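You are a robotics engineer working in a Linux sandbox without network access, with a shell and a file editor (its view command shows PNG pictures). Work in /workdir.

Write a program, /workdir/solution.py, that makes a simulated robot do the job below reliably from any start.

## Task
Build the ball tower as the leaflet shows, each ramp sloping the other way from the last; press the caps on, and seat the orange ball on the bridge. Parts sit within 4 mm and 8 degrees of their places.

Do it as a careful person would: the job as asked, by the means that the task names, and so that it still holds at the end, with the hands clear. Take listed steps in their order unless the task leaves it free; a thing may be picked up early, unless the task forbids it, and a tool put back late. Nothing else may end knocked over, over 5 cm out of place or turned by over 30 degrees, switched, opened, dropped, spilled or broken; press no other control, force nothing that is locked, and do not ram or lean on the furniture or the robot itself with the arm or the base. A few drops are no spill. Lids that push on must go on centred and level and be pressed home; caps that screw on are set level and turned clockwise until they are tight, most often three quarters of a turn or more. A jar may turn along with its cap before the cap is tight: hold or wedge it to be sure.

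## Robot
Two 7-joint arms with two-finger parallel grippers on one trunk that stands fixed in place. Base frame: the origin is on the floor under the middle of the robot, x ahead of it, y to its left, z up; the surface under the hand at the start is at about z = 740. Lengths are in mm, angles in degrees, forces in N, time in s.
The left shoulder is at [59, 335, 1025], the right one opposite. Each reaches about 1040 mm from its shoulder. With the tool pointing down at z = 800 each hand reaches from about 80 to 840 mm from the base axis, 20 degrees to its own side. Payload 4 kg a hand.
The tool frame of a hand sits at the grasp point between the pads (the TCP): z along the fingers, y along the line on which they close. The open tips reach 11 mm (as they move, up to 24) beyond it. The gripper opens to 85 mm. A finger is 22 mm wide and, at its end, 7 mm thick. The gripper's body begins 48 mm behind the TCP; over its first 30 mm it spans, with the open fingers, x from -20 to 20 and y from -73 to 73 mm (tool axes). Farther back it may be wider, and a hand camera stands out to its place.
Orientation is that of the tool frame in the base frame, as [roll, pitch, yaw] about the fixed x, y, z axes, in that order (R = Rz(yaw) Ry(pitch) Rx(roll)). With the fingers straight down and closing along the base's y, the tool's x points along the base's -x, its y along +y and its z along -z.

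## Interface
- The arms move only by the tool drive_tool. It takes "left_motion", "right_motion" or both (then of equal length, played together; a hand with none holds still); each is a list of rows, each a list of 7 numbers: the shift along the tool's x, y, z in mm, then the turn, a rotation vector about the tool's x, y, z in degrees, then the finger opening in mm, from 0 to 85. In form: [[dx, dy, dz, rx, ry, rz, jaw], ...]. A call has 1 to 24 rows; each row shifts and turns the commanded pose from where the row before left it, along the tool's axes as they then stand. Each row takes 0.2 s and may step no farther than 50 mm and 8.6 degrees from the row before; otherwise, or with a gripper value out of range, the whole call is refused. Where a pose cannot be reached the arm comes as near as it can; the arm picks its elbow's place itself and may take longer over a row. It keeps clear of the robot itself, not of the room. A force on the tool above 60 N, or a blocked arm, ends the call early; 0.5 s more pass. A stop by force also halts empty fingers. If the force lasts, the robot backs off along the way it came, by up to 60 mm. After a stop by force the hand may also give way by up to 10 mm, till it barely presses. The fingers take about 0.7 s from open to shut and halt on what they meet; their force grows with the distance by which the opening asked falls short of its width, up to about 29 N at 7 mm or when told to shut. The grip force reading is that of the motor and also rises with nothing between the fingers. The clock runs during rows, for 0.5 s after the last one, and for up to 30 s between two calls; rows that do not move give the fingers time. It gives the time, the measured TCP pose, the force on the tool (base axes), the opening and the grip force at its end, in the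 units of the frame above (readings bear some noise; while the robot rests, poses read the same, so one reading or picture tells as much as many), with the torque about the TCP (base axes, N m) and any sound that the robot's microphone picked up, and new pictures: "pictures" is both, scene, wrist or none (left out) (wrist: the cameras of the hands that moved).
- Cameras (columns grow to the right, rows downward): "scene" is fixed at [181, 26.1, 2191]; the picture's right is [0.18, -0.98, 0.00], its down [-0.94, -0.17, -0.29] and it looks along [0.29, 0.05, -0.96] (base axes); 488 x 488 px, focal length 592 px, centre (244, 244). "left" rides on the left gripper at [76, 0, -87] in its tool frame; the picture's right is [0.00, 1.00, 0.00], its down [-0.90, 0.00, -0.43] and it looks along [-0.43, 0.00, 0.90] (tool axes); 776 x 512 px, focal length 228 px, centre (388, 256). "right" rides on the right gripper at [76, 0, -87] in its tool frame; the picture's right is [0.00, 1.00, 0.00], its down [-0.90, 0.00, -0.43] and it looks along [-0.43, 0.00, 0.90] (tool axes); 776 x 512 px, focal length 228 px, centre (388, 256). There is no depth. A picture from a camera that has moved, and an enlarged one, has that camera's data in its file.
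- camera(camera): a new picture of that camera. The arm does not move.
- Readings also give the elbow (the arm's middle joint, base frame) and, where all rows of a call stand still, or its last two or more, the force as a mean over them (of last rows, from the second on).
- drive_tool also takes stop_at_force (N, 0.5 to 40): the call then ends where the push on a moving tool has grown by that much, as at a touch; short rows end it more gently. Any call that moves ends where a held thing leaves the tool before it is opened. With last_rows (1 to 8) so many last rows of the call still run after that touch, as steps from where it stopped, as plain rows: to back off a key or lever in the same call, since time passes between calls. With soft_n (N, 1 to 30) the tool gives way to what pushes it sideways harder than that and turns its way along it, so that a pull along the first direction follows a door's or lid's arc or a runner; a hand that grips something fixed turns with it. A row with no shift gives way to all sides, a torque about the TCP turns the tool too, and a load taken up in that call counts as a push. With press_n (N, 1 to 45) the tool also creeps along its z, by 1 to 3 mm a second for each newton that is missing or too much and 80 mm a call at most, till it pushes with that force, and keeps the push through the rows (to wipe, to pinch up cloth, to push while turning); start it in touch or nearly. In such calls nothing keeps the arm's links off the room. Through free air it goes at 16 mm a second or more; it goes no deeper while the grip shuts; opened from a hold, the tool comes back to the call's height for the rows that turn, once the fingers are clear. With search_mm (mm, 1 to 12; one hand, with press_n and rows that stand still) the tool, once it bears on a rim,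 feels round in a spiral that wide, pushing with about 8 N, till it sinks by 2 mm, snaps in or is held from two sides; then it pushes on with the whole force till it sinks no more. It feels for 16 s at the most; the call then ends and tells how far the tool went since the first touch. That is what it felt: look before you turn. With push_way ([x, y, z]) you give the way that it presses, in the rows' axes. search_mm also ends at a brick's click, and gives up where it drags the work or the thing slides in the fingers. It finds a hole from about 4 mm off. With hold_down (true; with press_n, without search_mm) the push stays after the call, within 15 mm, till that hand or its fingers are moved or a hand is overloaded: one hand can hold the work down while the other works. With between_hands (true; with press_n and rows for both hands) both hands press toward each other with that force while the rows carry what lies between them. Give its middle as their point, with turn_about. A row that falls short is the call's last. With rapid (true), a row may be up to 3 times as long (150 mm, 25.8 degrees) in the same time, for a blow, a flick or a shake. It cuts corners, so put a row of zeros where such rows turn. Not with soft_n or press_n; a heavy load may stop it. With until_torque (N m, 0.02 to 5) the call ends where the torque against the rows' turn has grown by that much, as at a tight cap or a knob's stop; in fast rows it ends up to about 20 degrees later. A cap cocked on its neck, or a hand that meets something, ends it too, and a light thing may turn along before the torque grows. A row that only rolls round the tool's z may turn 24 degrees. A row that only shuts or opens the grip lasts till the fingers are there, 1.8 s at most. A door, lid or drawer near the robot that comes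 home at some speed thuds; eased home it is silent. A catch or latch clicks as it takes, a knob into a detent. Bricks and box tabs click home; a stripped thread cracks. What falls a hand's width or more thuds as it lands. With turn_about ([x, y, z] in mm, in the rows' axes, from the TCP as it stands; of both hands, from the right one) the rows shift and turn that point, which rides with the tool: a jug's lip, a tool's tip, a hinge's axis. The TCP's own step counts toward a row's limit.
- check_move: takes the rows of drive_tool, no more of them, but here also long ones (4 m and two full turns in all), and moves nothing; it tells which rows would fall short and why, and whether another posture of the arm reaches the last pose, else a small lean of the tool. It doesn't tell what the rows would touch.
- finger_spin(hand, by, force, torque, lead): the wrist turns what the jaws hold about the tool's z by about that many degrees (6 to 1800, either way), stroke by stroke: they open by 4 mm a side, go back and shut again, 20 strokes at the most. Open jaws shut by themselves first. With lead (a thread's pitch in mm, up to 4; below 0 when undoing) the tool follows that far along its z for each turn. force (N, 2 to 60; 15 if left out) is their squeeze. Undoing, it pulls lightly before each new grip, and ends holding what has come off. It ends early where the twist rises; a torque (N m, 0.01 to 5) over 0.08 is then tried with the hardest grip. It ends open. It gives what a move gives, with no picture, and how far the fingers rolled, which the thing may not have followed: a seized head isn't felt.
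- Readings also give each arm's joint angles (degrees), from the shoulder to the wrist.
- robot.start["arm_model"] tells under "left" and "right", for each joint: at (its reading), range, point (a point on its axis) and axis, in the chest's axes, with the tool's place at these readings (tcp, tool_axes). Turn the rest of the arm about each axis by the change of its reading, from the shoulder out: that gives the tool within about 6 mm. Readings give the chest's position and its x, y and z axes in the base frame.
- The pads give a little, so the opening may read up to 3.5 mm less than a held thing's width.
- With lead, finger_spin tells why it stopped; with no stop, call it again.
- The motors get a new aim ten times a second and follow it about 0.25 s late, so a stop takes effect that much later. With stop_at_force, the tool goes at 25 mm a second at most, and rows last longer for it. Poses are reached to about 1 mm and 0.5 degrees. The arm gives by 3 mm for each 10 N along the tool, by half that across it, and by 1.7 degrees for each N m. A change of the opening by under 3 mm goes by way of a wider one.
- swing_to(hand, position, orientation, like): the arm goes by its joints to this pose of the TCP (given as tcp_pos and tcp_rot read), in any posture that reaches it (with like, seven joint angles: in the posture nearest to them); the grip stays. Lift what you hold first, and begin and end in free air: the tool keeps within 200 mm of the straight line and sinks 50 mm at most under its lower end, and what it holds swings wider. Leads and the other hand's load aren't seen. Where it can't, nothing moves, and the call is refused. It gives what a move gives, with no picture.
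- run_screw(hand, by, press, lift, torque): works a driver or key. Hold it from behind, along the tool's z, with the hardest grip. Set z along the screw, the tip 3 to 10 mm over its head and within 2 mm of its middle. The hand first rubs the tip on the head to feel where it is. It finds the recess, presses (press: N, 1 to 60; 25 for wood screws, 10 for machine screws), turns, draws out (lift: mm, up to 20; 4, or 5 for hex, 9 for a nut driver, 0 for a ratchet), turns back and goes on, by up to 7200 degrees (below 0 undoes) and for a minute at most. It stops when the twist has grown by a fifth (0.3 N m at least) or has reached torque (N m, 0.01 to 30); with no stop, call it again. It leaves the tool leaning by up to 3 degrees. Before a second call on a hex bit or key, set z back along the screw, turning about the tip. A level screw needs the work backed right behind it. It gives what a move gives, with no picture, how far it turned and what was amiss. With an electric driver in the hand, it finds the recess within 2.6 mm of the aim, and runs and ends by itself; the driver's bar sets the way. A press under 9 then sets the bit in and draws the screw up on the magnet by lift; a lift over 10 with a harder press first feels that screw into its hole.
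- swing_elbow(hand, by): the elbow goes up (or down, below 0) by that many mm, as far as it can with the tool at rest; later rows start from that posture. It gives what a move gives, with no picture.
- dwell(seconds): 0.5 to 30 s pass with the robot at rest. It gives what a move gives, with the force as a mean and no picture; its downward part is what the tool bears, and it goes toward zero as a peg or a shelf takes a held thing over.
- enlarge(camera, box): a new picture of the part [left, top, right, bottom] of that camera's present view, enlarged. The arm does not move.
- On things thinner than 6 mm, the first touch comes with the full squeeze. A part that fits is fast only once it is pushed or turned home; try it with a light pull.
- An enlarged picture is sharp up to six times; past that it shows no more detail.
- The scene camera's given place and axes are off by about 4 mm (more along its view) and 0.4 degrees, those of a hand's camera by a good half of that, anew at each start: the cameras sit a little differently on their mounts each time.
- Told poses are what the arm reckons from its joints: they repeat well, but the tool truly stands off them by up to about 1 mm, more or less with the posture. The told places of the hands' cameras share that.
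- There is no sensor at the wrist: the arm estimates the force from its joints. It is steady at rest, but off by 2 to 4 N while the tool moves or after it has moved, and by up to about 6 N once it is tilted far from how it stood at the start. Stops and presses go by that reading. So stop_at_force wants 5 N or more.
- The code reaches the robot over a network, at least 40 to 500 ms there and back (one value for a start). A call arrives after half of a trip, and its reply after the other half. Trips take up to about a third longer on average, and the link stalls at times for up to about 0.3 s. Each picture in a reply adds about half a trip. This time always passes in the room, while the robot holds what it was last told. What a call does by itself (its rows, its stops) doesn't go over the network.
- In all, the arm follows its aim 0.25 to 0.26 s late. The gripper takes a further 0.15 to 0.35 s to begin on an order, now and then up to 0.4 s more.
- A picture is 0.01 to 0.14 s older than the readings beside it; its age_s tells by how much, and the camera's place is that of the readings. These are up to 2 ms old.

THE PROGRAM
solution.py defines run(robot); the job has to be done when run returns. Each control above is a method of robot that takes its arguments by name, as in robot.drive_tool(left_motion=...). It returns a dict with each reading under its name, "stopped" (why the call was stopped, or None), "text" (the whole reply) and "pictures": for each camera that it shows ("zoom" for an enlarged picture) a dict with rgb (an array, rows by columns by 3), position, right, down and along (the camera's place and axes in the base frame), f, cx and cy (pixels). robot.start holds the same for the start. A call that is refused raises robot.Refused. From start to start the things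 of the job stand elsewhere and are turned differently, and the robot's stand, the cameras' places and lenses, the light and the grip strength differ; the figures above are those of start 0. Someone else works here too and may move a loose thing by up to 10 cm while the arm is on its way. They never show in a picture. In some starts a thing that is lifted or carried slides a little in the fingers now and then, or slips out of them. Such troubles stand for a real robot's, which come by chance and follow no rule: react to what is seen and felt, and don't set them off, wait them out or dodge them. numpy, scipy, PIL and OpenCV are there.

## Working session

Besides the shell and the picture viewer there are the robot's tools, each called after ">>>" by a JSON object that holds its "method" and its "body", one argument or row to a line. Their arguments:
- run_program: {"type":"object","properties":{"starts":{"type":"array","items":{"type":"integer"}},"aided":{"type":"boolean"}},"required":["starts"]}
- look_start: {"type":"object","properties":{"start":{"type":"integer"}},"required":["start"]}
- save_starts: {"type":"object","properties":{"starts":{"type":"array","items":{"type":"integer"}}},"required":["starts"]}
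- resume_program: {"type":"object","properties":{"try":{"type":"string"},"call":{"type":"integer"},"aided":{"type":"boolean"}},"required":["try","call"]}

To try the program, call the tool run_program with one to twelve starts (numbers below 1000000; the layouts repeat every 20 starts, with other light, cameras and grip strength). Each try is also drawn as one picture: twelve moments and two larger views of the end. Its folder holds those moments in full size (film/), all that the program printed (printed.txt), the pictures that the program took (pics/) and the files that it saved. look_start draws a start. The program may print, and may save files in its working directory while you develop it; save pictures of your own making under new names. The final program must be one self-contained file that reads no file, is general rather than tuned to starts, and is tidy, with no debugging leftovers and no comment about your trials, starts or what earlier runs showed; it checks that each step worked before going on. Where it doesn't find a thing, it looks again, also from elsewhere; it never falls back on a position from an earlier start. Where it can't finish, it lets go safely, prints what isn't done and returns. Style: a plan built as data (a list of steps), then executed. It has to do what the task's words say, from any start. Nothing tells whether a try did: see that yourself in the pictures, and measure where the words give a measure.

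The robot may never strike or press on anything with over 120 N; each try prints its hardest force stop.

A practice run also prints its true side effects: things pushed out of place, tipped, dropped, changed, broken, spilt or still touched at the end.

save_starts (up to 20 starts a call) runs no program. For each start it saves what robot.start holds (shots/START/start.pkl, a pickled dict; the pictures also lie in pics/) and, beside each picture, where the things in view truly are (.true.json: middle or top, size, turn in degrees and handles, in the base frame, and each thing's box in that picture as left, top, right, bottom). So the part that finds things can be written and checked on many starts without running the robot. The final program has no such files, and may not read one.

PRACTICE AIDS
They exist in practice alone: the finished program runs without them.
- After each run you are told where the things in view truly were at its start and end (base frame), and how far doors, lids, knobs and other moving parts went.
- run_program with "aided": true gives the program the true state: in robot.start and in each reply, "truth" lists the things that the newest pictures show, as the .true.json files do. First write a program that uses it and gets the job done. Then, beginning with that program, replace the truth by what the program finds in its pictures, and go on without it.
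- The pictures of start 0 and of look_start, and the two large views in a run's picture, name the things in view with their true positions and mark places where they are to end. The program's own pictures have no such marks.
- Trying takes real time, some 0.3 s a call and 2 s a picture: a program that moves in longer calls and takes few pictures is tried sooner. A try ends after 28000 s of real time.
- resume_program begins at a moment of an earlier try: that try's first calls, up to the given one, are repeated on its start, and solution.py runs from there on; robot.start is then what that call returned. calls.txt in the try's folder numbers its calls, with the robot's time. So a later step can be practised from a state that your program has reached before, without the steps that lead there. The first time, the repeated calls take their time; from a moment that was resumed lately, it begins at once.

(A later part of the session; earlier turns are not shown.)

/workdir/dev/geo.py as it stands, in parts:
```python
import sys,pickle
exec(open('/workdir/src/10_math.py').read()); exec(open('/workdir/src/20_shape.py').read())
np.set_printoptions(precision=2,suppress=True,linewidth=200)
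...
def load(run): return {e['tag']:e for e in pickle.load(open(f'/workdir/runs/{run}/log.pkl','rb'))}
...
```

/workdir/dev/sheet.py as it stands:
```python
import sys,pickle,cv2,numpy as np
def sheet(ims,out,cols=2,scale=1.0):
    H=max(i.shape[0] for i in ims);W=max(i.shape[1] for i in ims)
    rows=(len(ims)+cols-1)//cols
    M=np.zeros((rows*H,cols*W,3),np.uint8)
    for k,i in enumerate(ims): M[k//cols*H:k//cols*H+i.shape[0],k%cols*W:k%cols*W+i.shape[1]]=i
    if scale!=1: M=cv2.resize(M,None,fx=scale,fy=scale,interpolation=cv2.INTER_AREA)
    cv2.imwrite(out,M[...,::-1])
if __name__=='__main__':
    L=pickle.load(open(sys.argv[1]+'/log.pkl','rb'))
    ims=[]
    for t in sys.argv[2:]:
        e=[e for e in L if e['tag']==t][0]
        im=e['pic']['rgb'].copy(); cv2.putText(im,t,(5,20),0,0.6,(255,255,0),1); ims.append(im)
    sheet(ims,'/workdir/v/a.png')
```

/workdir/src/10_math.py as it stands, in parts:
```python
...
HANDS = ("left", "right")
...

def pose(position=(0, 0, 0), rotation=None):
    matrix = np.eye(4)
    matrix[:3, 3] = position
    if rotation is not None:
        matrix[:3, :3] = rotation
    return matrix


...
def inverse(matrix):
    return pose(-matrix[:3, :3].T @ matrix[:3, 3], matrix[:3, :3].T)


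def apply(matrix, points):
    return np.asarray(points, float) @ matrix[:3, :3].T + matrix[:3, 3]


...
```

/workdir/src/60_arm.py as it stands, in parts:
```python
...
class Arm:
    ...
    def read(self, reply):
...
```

>>> {"method": "run_program", "body": {
  "starts": [20,23],
  "aided": true
}}

```text
start 20: the program ran to its end; ended at 68 s after 36 calls; force stops 0; side effects: none; picture: runs/008_start20/film.png
truly, at the start (base frame, mm): tower base middle [557.0, 115.0, 755.0], turned -90.0 degrees; run-out middle [684.0, 91.0, 754.0], turned -98.0 degrees; catch pad middle [418.0, 192.0, 749.0], turned -82.0 degrees; yellow pillar middle [435.0, -31.0, 764.0], turned -87.0 degrees; yellow pillar middle [730.0, -215.0, 764.0], turned 157.0 degrees; tower ramp middle [418.0, 427.0, 759.0], turned 56.0 degrees; blue pillar middle [713.0, -360.0, 760.0], turned 102.0 degrees; red pillar middle [376.0, 11.0, 753.0], turned 123.0 degrees; tower ramp middle [507.0, -185.0, 759.0], turned -88.0 degrees; blue pillar middle [664.0, -141.0, 760.0], turned 32.0 degrees; red pillar middle [825.0, -244.0, 753.0], turned -25.0 degrees; tower ramp middle [550.0, 455.0, 759.0], turned -89.0 degrees; blue pillar middle [755.0, -130.0, 760.0], turned 99.0 degrees; red pillar middle [399.0, -156.0, 753.0], turned 159.0 degrees; tower ramp middle [587.0, -215.0, 759.0], turned -86.0 degrees; blue pillar middle [681.0, -217.0, 760.0], turned -69.0 degrees
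truly, at the end (base frame, mm): tower base middle [557.0, 115.0, 755.0], turned -90.0 degrees; run-out middle [684.0, 91.0, 754.0], turned -98.0 degrees; catch pad middle [418.0, 192.0, 749.0], turned -82.0 degrees; yellow pillar middle [435.0, -31.0, 764.0], turned -87.0 degrees; yellow pillar middle [730.0, -215.0, 764.0], turned 157.0 degrees; tower ramp middle [418.0, 427.0, 759.0], turned 56.0 degrees; blue pillar middle [713.0, -360.0, 760.0], turned 102.0 degrees; red pillar middle [376.0, 11.0, 753.0], turned 123.0 degrees; tower ramp middle [507.0, -185.0, 759.0], turned -88.0 degrees; blue pillar middle [664.0, -141.0, 760.0], turned 32.0 degrees; red pillar middle [825.0, -244.0, 753.0], turned -25.0 degrees; tower ramp middle [550.0, 455.0, 759.0], turned -89.0 degrees; blue pillar middle [755.0, -130.0, 760.0], turned 99.0 degrees; red pillar middle [399.0, -156.0, 753.0], turned 159.0 degrees; tower ramp middle [587.0, -215.0, 759.0], turned -86.0 degrees; blue pillar middle [681.0, -217.0, 760.0], turned -69.0 degrees
0.1  0.  -0. ]
right [ 560. -278. 1100.] [90. -5. -0.] q [-14.4  29.3 -32.2  62.1  10.1  91.   76.1] dq [ 0.2 -0.4  0.9  0.4 -0.8 -0.5  0.4] err [-0.1 -0.5 -0.5 -0.2  0.1  0. ]
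right [ 560. -498. 1100.] [90. -5. -0.] q [-35.1  34.9 -30.9  52.5  12.2  97.1 100.3] dq [-0.6  0.  -1.2  0.3  0.6 -0.2 -0.5] err [ 0.2 -0.2  0.4 -0.2  0.1  0. ]
right [ 330. -480. 1100.] [90.  0.  0.] q [-58.3   0.5 -28.9  96.1   0.   83.7 119.6] dq [ 2.3  0.1  2.3 -0.1 -0.2  0.3  0.3] err [ 0.8  0.  -0.3  0.1  0.4 -0.2]
left [577.8 136.6 870. ] [-133.9    0.     0. ] q [  0.9  47.9 -37.9  77.2  30.5  65.1  91.3] dq [ 0.5 -0.2  0.7 -0.1 -0.2 -0.  -0.1] err [ 0.4 -0.3 -0.1 -0.1 -0.2 -0.2]
left [459.8 199.9 825.9] [-63.9 -25.   -0. ] q [-26.1  36.2 -38.8 124.1   1.6  12.8  58.2] dq [-0.  -0.1  0.   0.1 -0.3 -0.1  0.4] err [-0.1  0.  -1.1  0.1  0.   0.1]
left [463.7 140.1 842.8] [ 16.1 -25.   -0. ] q [ 78.1  38.3  56.6 122.9 -40.1  19.7 -12.6] dq [-1.5 -1.5 -2.7  0.1  4.6 -1.7 -4.2] err [ 0.8  0.6 -0.7 -0.1  0.1  0.1]
left [556.3 105.  870. ] [86.1  0.   0. ] q [ 56.7  55.1  66.4  81.7 -50.8  76.2 -73.8] dq [-0.4 -0.7 -1.4 -0.   1.  -0.7 -0.8] err [-0.2 -0.5 -0.4  0.1 -0.  -0.2]
left [556.3 105.  970. ] [-23.9   0.   -0. ] q [ 48.4  40.3  47.   72.4 -28.9  78.9  20.8] dq [ 0.4  0.2  1.1  0.1 -0.8  0.1  0.7] err [ 0.1 -0.1 -0.8  0.   0.2 -0. ]
left [ 330.  480. 1100.] [-90.   0.   0.] q [ 26.6  -2.9  54.   98.3   2.4  83.5 117.2] dq [-2.7  0.4 -2.2 -0.1 -0.4  0.   0.7] err [-0.3  0.1  0.4 -0.1 -0.   0.1]
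right [565.8 110.3 870. ] [152.1   0.    0. ] q [ 29.8  64.5 -41.3  40.1  37.   83.9  97. ] dq [ 0.6 -0.2  1.9 -0.5 -1.5 -0.1  0.7] err [ 0.   0.9  0.2  0.1 -0.1 -0.1]
right [496.1  39.9 842.8] [ 82.1 -25.   -0. ] q [  5.8  46.2 -39.3  96.2  16.8  28.9  37.1] dq [ 0.   0.1 -0.2 -0.1  0.4  0.  -0.5] err [ 0.1  0.6 -0.2 -0.1  0.1  0.1]
right [439.9  60.6 825.9] [  2.1 -25.   -0. ] q [ 79.1  42.3  34.2 103.4  -6.3  24.1 -47.8] dq [-0.2  0.  -0.1 -0.3 -0.4  0.2  0.6] err [ 0.8 -0.3  0.1  0.  -0.1 -0.1]
right [545.7 142.8 870. ] [-67.9   0.    0. ] q [  54.3   62.8   36.6   39.1  -32.2   84.4 -100.1] dq [-0.5 -0.1 -1.4 -0.4  1.2 -0.3 -0.7] err [ 0.1 -0.6  0.   0.  -0.1  0.1]
right [545.8 142.8 970. ] [42.1  0.  -0. ] q [ 47.1  60.7  19.2  20.7 -17.2  99.5   1.6] dq [-0.6  0.1 -2.5 -0.3  1.9 -0.1 -0.5] err [0.4 0.6 0.4 0.2 0.1 0.1]
right [ 330. -480. 1100.] [90.  0.  0.] q [ 11.7  -1.9  40.2  98.1   1.2  83.5 118.2] dq [-0.1  0.1  0.2  0.  -0.1  0.1  0.1] err [-0.2 -0.9  0.3  0.1  0.1  0.1]

start 23: the program ran to its end; ended at 76 s after 37 calls; force stops 2, the hardest at 60 N; side effects: none; picture: runs/008_start23/film.png
truly, at the start (base frame, mm): tower base middle [557.0, -85.0, 755.0], turned -90.0 degrees; run-out middle [681.0, -15.0, 754.0], turned -86.0 degrees; catch pad middle [796.0, -369.0, 749.0], turned 148.0 degrees; yellow pillar middle [631.0, -377.0, 764.0], turned 5.0 degrees; yellow pillar middle [647.0, -335.0, 764.0], turned 164.0 degrees; tower ramp middle [351.0, 76.0, 759.0], turned 111.0 degrees; blue pillar middle [374.0, -339.0, 760.0], turned -107.0 degrees; red pillar middle [743.0, -204.0, 753.0], turned 152.0 degrees; tower ramp middle [513.0, -374.0, 759.0], turned -96.0 degrees; blue pillar middle [726.0, -434.0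, 760.0], turned 177.0 degrees; red pillar middle [649.0, -503.0, 753.0], turned 136.0 degrees; tower ramp middle [554.0, 270.0, 759.0], turned -73.0 degrees; blue pillar middle [438.0, -263.0, 760.0], turned 135.0 degrees; red pillar middle [687.0, -220.0, 753.0], turned 28.0 degrees; tower ramp middle [572.0, -400.0, 759.0], turned 90.0 degrees; blue pillar middle [670.0, -396.0, 760.0], turned -1.0 degrees
truly, at the end (base frame, mm): tower base middle [557.0, -85.0, 755.0], turned -90.0 degrees; run-out middle [681.0, -15.0, 754.0], turned -86.0 degrees; catch pad middle [796.0, -369.0, 749.0], turned 148.0 degrees; yellow pillar middle [631.0, -377.0, 764.0], turned 5.0 degrees; yellow pillar middle [647.0, -335.0, 764.0], turned 164.0 degrees; tower ramp middle [351.0, 76.0, 759.0], turned 111.0 degrees; blue pillar middle [374.0, -339.0, 760.0], turned -107.0 degrees; red pillar middle [743.0, -204.0, 753.0], turned 152.0 degrees; tower ramp middle [513.0, -374.0, 759.0], turned -96.0 degrees; blue pillar middle [726.0, -434.0, 760.0], turned 177.0 degrees; red pillar middle [649.0, -503.0, 753.0], turned 136.0 degrees; tower ramp middle [554.0, 270.0, 759.0], turned -73.0 degrees; blue pillar middle [438.0, -263.0, 760.0], turned 135.0 degrees; red pillar middle [687.0, -220.0, 753.0], turned 28.0 degrees; tower ramp middle [572.0, -400.0, 759.0], turned 90.0 degrees; blue pillar middle [670.0, -396.0, 760.0], turned -1.0 degrees
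0.1 -0.1]
right [ 560. -278. 1100.] [90. -5. -0.] q [ -7.7  27.6 -19.3  61.8   3.8  90.9  80.7] dq [ 0.1 -0.   0.1 -0.3 -0.1  0.1  0. ] err [ 0.9  0.4 -1.6 -0.2  0.1 -0.1]
right [ 560. -498. 1100.] [90. -5. -0.] q [-29.1  33.  -16.4  52.7   3.8  96.6 105.6] dq [-0.3 -0.1 -0.2  0.1 -0.1 -0.1  0.1] err [-0.2 -0.3 -0.1 -0.2  0.2 -0.1]
right [ 330. -480. 1100.] [90.  0.  0.] q [-43.2   0.1 -13.9  96.4   0.1  83.6 119.5] dq [ 1.   0.2  0.9 -0.2  0.1  0.2  0.1] err [-1.   0.6 -0.7  0.1 -0.  -0.2]
left [583.1 -70.1 870. ] [-150.3    0.    -0. ] q [ 31.6  58.4 -16.3  46.4  14.3  77.1 106.5] dq [-0.1  0.2  0.3  0.3 -0.1 -0.   0.1] err [-1.7  3.3  3.3 -0.5  0.1 -0.1]
left [487.7  23.9 825.9] [-80.3 -25.   -0. ] q [  8.9  39.8 -21.7 105.7 -17.8  23.   71.7] dq [-0.3  0.1 -0.5  0.2  0.5 -0.5 -0.5] err [ 0.2 -0.   0.5  0.2  0.1 -0. ]
left [474.5 -34.5 842.8] [ -0.3 -25.   -0. ] q [ 85.1  46.9  53.7 103.1 -37.1  30.4 -17.9] dq [ 0.2  0.1  0.3  0.1 -0.5 -0.   0.2] err [-0.1  0.7 -0.7 -0.2  0.1 -0.3]
left [553.5 -94.4 870. ] [69.7  0.   0. ] q [ 60.   63.4  59.2  51.3 -50.6  85.5 -87.1] dq [-0.3 -0.5 -1.4  0.3  1.  -0.9  0. ] err [ 0.2  0.1  0.1 -0.1 -0.2  0.3]
left [553.5 -94.4 970. ] [-40.3   0.   -0. ] q [ 52.8  55.3  43.2  38.6 -34.5  93.8  12.9] dq [ 0.1 -0.4 -0.7  0.9  0.6 -0.8  0.1] err [-0.4 -0.1  0.5 -0.1  0.3 -0. ]
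left [ 330.  480. 1100.] [-90.   0.   0.] q [ 42.2  -4.9  63.8 100.1   6.   82.1 111.6] dq [ 2.6 -0.1 -1.1  1.6  1.6 -1.4 -3.1] err [11.4 -3.7  7.3 -0.6 -1.4  0.8]
right [564.3 -91.9 870. ] [136.7   0.    0. ] q [  9.4  46.4 -29.9  76.1  23.4  63.6  94.8] dq [ 0.6 -0.3  1.4 -0.2 -1.5 -0.2  1.1] err [ 0.   0.2 -0.3  0.   0.4 -0.1]
right [ 478.4 -141.2  842.8] [ 66.7 -25.   -0. ] q [-12.4  33.9 -32.1 117.7  -8.8  17.8  62. ] dq [ 0.3 -0.2  0.1 -0.2  0.2  0.5 -0.5] err [ 0.3 -0.8 -0.9  0.2 -0.1  0. ]
right [ 429.7 -106.3  825.9] [-13.3 -25.   -0. ] q [ 85.8  41.2  57.6 125.1 -48.   18.9  -9.6] dq [-0.9 -1.2 -1.8  0.1  2.6 -1.4 -2.3] err [-0.2 -0.3 -1.1  0.3 -0.  -0.1]
right [553.5 -55.2 870. ] [-83.3   0.    0. ] q [ 60.6  58.6  69.7  77.  -54.3  80.1 -75.8] dq [ 0.  -0.2 -0.3  0.1  0.3 -0.3 -0.2] err [ 0.3  0.7 -0.5 -0.  -0.1 -0.1]
right [553.4 -55.2 970. ] [26.7  0.  -0. ] q [ 52.8  43.9  50.2  67.3 -32.6  82.4  19.9] dq [-0.2 -0.2 -0.6  0.   0.4 -0.2  0. ] err [-0.2 -0.1 -0.4  0.1  0.2 -0.3]
right [ 330. -480. 1100.] [90.  0.  0.] q [ 39.3  -4.4  64.7  98.4   4.   83.7 114.8] dq [ 2.4 -0.1  2.1 -0.1  0.1  0.2 -0.5] err [ 0.4  0.6  0.3  0.2  0.1 -0. ]
```

```bash
cd /workdir; cat runs/008_start23/printed.txt | cut -c1-220 | head -24; cat runs/008_start23/calls.txt | cut -c1-150 | sed -n 1,40p
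```

```text
the left arm stopped: stopped in row 13 (left hand): the force on the tool passed its limit at 60 N (the readings are from after the stop); the commanded pose is now the measured one
left [ 330.  480. 1100.] [-90.   0.   0.] q [-17.   -1.1   9.5  97.8   0.1  83.1 118.9] dq [ 0.4 -0.3 -2.2  0.4 -0.1 -0.3 -0.2] err [13.9 -5.3  0.7  0.2  0.   2.4]
right [ 330. -480. 1100.] [90.  0.  0.] q [-30.3  -0.5  -0.8  96.9  -0.1  83.6 119.6] dq [ 2.2 -0.1  2.4 -0.1 -0.1  0.2  0.3] err [ 0.  -0.1 -0.6  0.   0.1 -0.2]
left [ 560.  198. 1100.] [-90.  -5.  -0.] q [ 9.2 28.1 -4.8 59.7 -2.7 91.2 76.6] dq [ 0.   0.  -0.  -0.2 -0.1  0.2  0. ] err [ 1.2  1.  -0.6 -0.2  0.1  0.1]
left [ 560.  418. 1100.] [-90.  -5.  -0.] q [-14.5  28.3  -2.6  59.2  -3.8  93.7 102.1] dq [-0.6  0.  -1.1 -0.2  0.4  0.3 -0.3] err [ 0.2  0.4 -0.5 -0.1  0.1  0.1]
the left arm stopped: stopped in row 2 (left hand): the force on the tool passed its limit at 60 N (the readings are from after the stop); the commanded pose is now the measured one
left [ 560.  638. 1100.] [-90.  -5.  -0.] q [-16.6  29.3  -2.4  57.5  -3.5  94.6 104.8] dq [ 17.3 -16.2  -2.5  29.3   1.  -14.5 -17.9] err [197.7   0.3  15.4  -0.2  -0.1   0.6]
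the left arm stopped: stopped in row 3 (left hand): the arm was blocked; the commanded pose is now the measured one
left [ 330.  480. 1100.] [-90.   0.   0.] q [-18.7  22.3  -2.8  68.7  -3.2  90.5 107.2] dq [  9.   22.8  -4.3 -28.4  -3.2   7.1 -12.1] err [  38.1 -181.9   -0.6   -0.1    4.4    1.2]
right [ 560.  -58. 1100.] [90. -5. -0.] q [ 18.3  36.7 -19.5  46.5   7.4  95.4  57.2] dq [ 0.6 -0.4  1.4  0.3 -1.  -0.2  0.5] err [ 0.2 -1.5 -1.6 -0.2  0.1 -0.1]
right [ 560. -278. 1100.] [90. -5. -0.] q [ -7.7  27.6 -19.3  61.8   3.8  90.9  80.7] dq [ 0.1 -0.   0.1 -0.3 -0.1  0.1  0. ] err [ 0.9  0.4 -1.6 -0.2  0.1 -0.1]
right [ 560. -498. 1100.] [90. -5. -0.] q [-29.1  33.  -16.4  52.7   3.8  96.6 105.6] dq [-0.3 -0.1 -0.2  0.1 -0.1 -0.1  0.1] err [-0.2 -0.3 -0.1 -0.2  0.2 -0.1]
right [ 330. -480. 1100.] [90.  0.  0.] q [-43.2   0.1 -13.9  96.4   0.1  83.6 119.5] dq [ 1.   0.2  0.9 -0.2  0.1  0.2  0.1] err [-1.   0.6 -0.7  0.1 -0.  -0.2]
left [583.1 -70.1 870. ] [-150.3    0.    -0. ] q [ 31.6  58.4 -16.3  46.4  14.3  77.1 106.5] dq [-0.1  0.2  0.3  0.3 -0.1 -0.   0.1] err [-1.7  3.3  3.3 -0.5  0.1 -0.1]
left [487.7  23.9 825.9] [-80.3 -25.   -0. ] q [  8.9  39.8 -21.7 105.7 -17.8  23.   71.7] dq [-0.3  0.1 -0.5  0.2  0.5 -0.5 -0.5] err [ 0.2 -0.   0.5  0.2  0.1 -0. ]
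left [474.5 -34.5 842.8] [ -0.3 -25.   -0. ] q [ 85.1  46.9  53.7 103.1 -37.1  30.4 -17.9] dq [ 0.2  0.1  0.3  0.1 -0.5 -0.   0.2] err [-0.1  0.7 -0.7 -0.2  0.1 -0.3]
left [553.5 -94.4 870. ] [69.7  0.   0. ] q [ 60.   63.4  59.2  51.3 -50.6  85.5 -87.1] dq [-0.3 -0.5 -1.4  0.3  1.  -0.9  0. ] err [ 0.2  0.1  0.1 -0.1 -0.2  0.3]
left [553.5 -94.4 970. ] [-40.3   0.   -0. ] q [ 52.8  55.3  43.2  38.6 -34.5  93.8  12.9] dq [ 0.1 -0.4 -0.7  0.9  0.6 -0.8  0.1] err [-0.4 -0.1  0.5 -0.1  0.3 -0. ]
left [ 330.  480. 1100.] [-90.   0.   0.] q [ 42.2  -4.9  63.8 100.1   6.   82.1 111.6] dq [ 2.6 -0.1 -1.1  1.6  1.6 -1.4 -3.1] err [11.4 -3.7  7.3 -0.6 -1.4  0.8]
right [564.3 -91.9 870. ] [136.7   0.    0. ] q [  9.4  46.4 -29.9  76.1  23.4  63.6  94.8] dq [ 0.6 -0.3  1.4 -0.2 -1.5 -0.2  1.1] err [ 0.   0.2 -0.3  0.   0.4 -0.1]
right [ 478.4 -141.2  842.8] [ 66.7 -25.   -0. ] q [-12.4  33.9 -32.1 117.7  -8.8  17.8  62. ] dq [ 0.3 -0.2  0.1 -0.2  0.2  0.5 -0.5] err [ 0.3 -0.8 -0.9  0.2 -0.1  0. ]
right [ 429.7 -106.3  825.9] [-13.3 -25.   -0. ] q [ 85.8  41.2  57.6 125.1 -48.   18.9  -9.6] dq [-0.9 -1.2 -1.8  0.1  2.6 -1.4 -2.3] err [-0.2 -0.3 -1.1  0.3 -0.  -0.1]
right [553.5 -55.2 870. ] [-83.3   0.    0. ] q [ 60.6  58.6  69.7  77.  -54.3  80.1 -75.8] dq [ 0.  -0.2 -0.3  0.1  0.3 -0.3 -0.2] err [ 0.3  0.7 -0.5 -0.  -0.1 -0.1]
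right [553.4 -55.2 970. ] [26.7  0.  -0. ] q [ 52.8  43.9  50.2  67.3 -32.6  82.4  19.9] dq [-0.2 -0.2 -0.6  0.   0.4 -0.2  0. ] err [-0.2 -0.1 -0.4  0.1  0.2 -0.3]
1 3.2 s drive_tool
2 8.9 s drive_tool
3 11.7 s drive_tool
4 14.4 s drive_tool
5 14.6 s enlarge
6 16.8 s drive_tool
7 16.9 s enlarge
8 18.1 s drive_tool
9 18.4 s enlarge
10 19.7 s drive_tool
11 23.1 s drive_tool
12 23.2 s enlarge
13 26.0 s drive_tool
14 26.2 s enlarge
15 28.2 s drive_tool
16 28.4 s enlarge
17 31.4 s drive_tool
18 35.0 s drive_tool
19 35.2 s enlarge
20 38.6 s drive_tool
21 38.8 s enlarge
22 42.0 s drive_tool
23 42.2 s enlarge
24 45.6 s drive_tool
25 45.8 s enlarge
26 49.6 s drive_tool
27 53.3 s drive_tool
28 56.8 s drive_tool
29 57.0 s enlarge
30 61.1 s drive_tool
31 61.3 s enlarge
32 64.5 s drive_tool
33 64.7 s enlarge
34 68.1 s drive_tool
35 68.2 s enlarge
36 72.0 s drive_tool
37 76.1 s drive_tool
```

View /workdir/runs/008_start23/film.png

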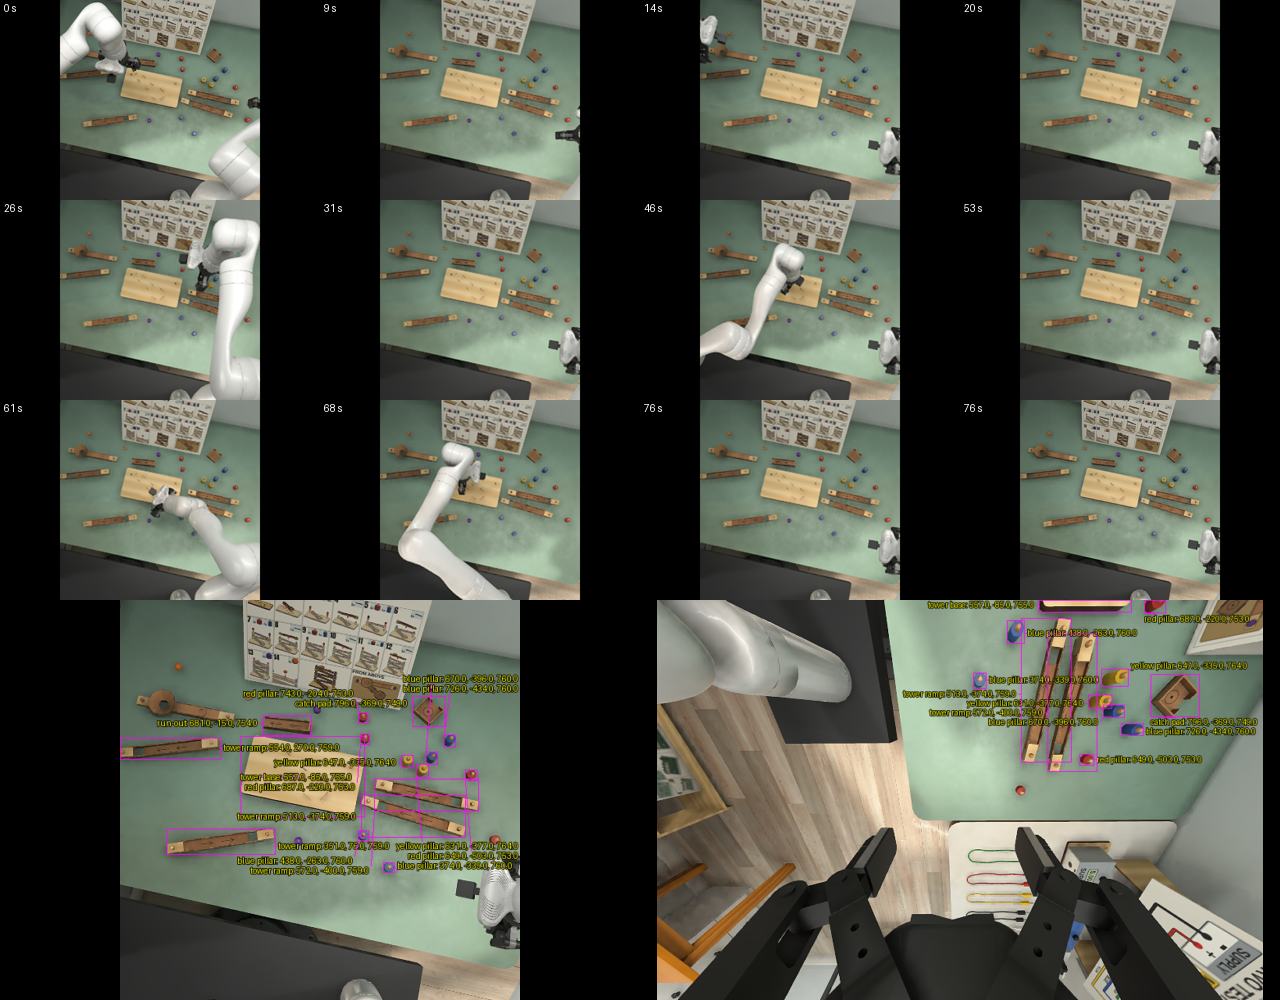

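```bash
cd /workdir; python3 - <<'E'
import cv2,sys,pickle
sys.path.insert(0,'dev')
from sheet import sheet
L=pickle.load(open('runs/008_start23/log.pkl','rb'))
ims=[e['pic']['rgb'] for e in L if e['tag']=='survey']
ims=ims[:2]+ims[3:5]+[cv2.imread('shots/3/pics/000_left.png')[...,::-1],cv2.imread('shots/3/pics/000_right.png')[...,::-1]]
print([i.shape for i in ims])
sheet(ims,'v/a.png',cols=2,scale=.9)
E
```

```text
[(512, 776, 3), (512, 776, 3), (512, 776, 3), (512, 776, 3), (512, 776, 3), (512, 776, 3)]
```

View /workdir/v/a.png

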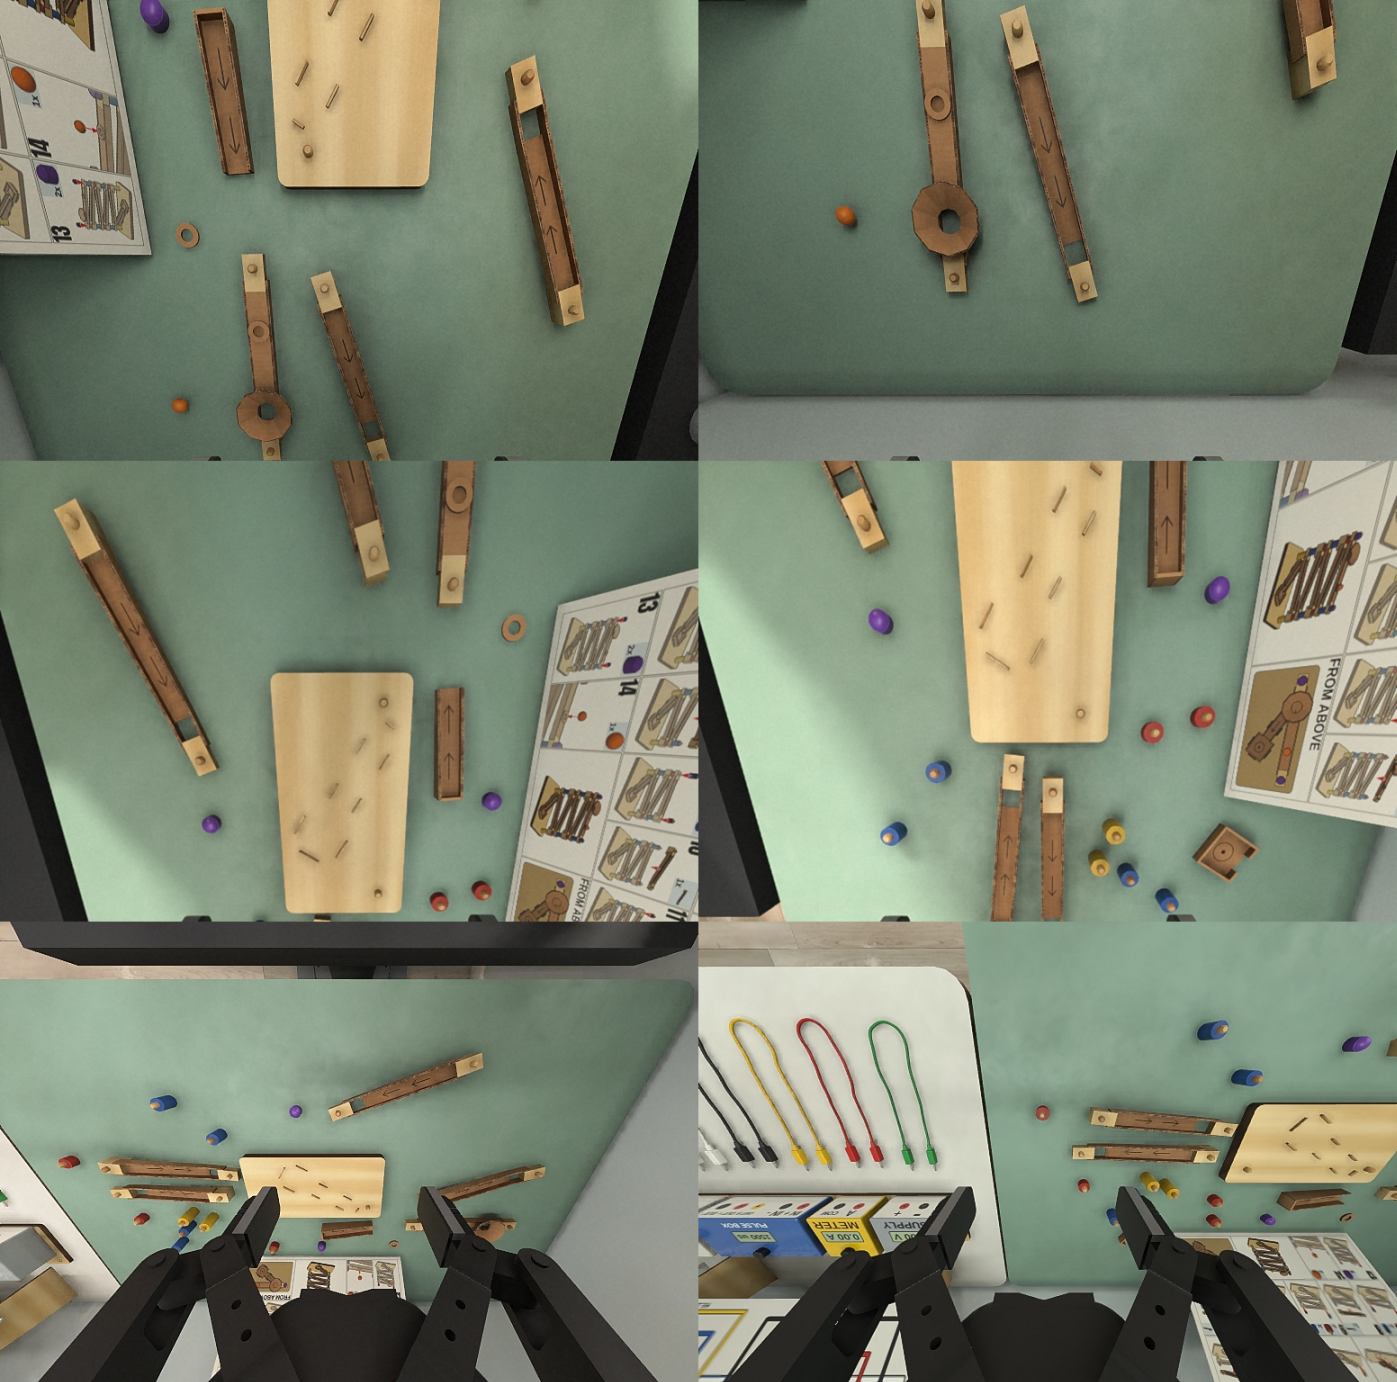

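```bash
cd /workdir; cat > dev/t1.py <<'E'
import sys,pickle
sys.path.insert(0,'/workdir/dev')
from sheet import sheet
exec(open('/workdir/src/10_math.py').read())
def campose(pic): return pose(pic['position'],np.c_[pic['right'],pic['down'],pic['along']])
xs=np.arange(1300,50,-4.);ys=np.arange(1100,-1000,-4.)
G=np.stack(np.meshgrid(xs,ys,740.,indexing='ij'),-1)[:,:,0]
ims=[]
for k in range(20):
    s=pickle.load(open(f'/workdir/shots/{k}/start.pkl','rb')); o=[]
    for h in HANDS:
        p=s['pictures'][h]; q=apply(inverse(campose(p)),G); z=q[...,2].clip(1)
        im=cv2.remap(p['rgb'],np.float32(p['cx']-.5+p['f']*q[...,0]/z),np.float32(p['cy']-.5+p['f']*q[...,1]/z),cv2.INTER_LINEAR)
        o.append(im)
    im=np.where((G[...,1]>0)[...,None],o[0],o[1])
    for y in range(-800,1001,200): im[::6,int((1100-y)/4)]=(255,0,0)
    for x in range(200,1201,200): im[int((1300-x)/4),::6]=(255,0,0)
    cv2.putText(im,str(k),(5,20),0,.7,(255,255,0),2); ims.append(im)
sheet(ims,'/workdir/v/a.png',cols=4,scale=.85)
E
python3 dev/t1.py
```

```text
(no output)
```

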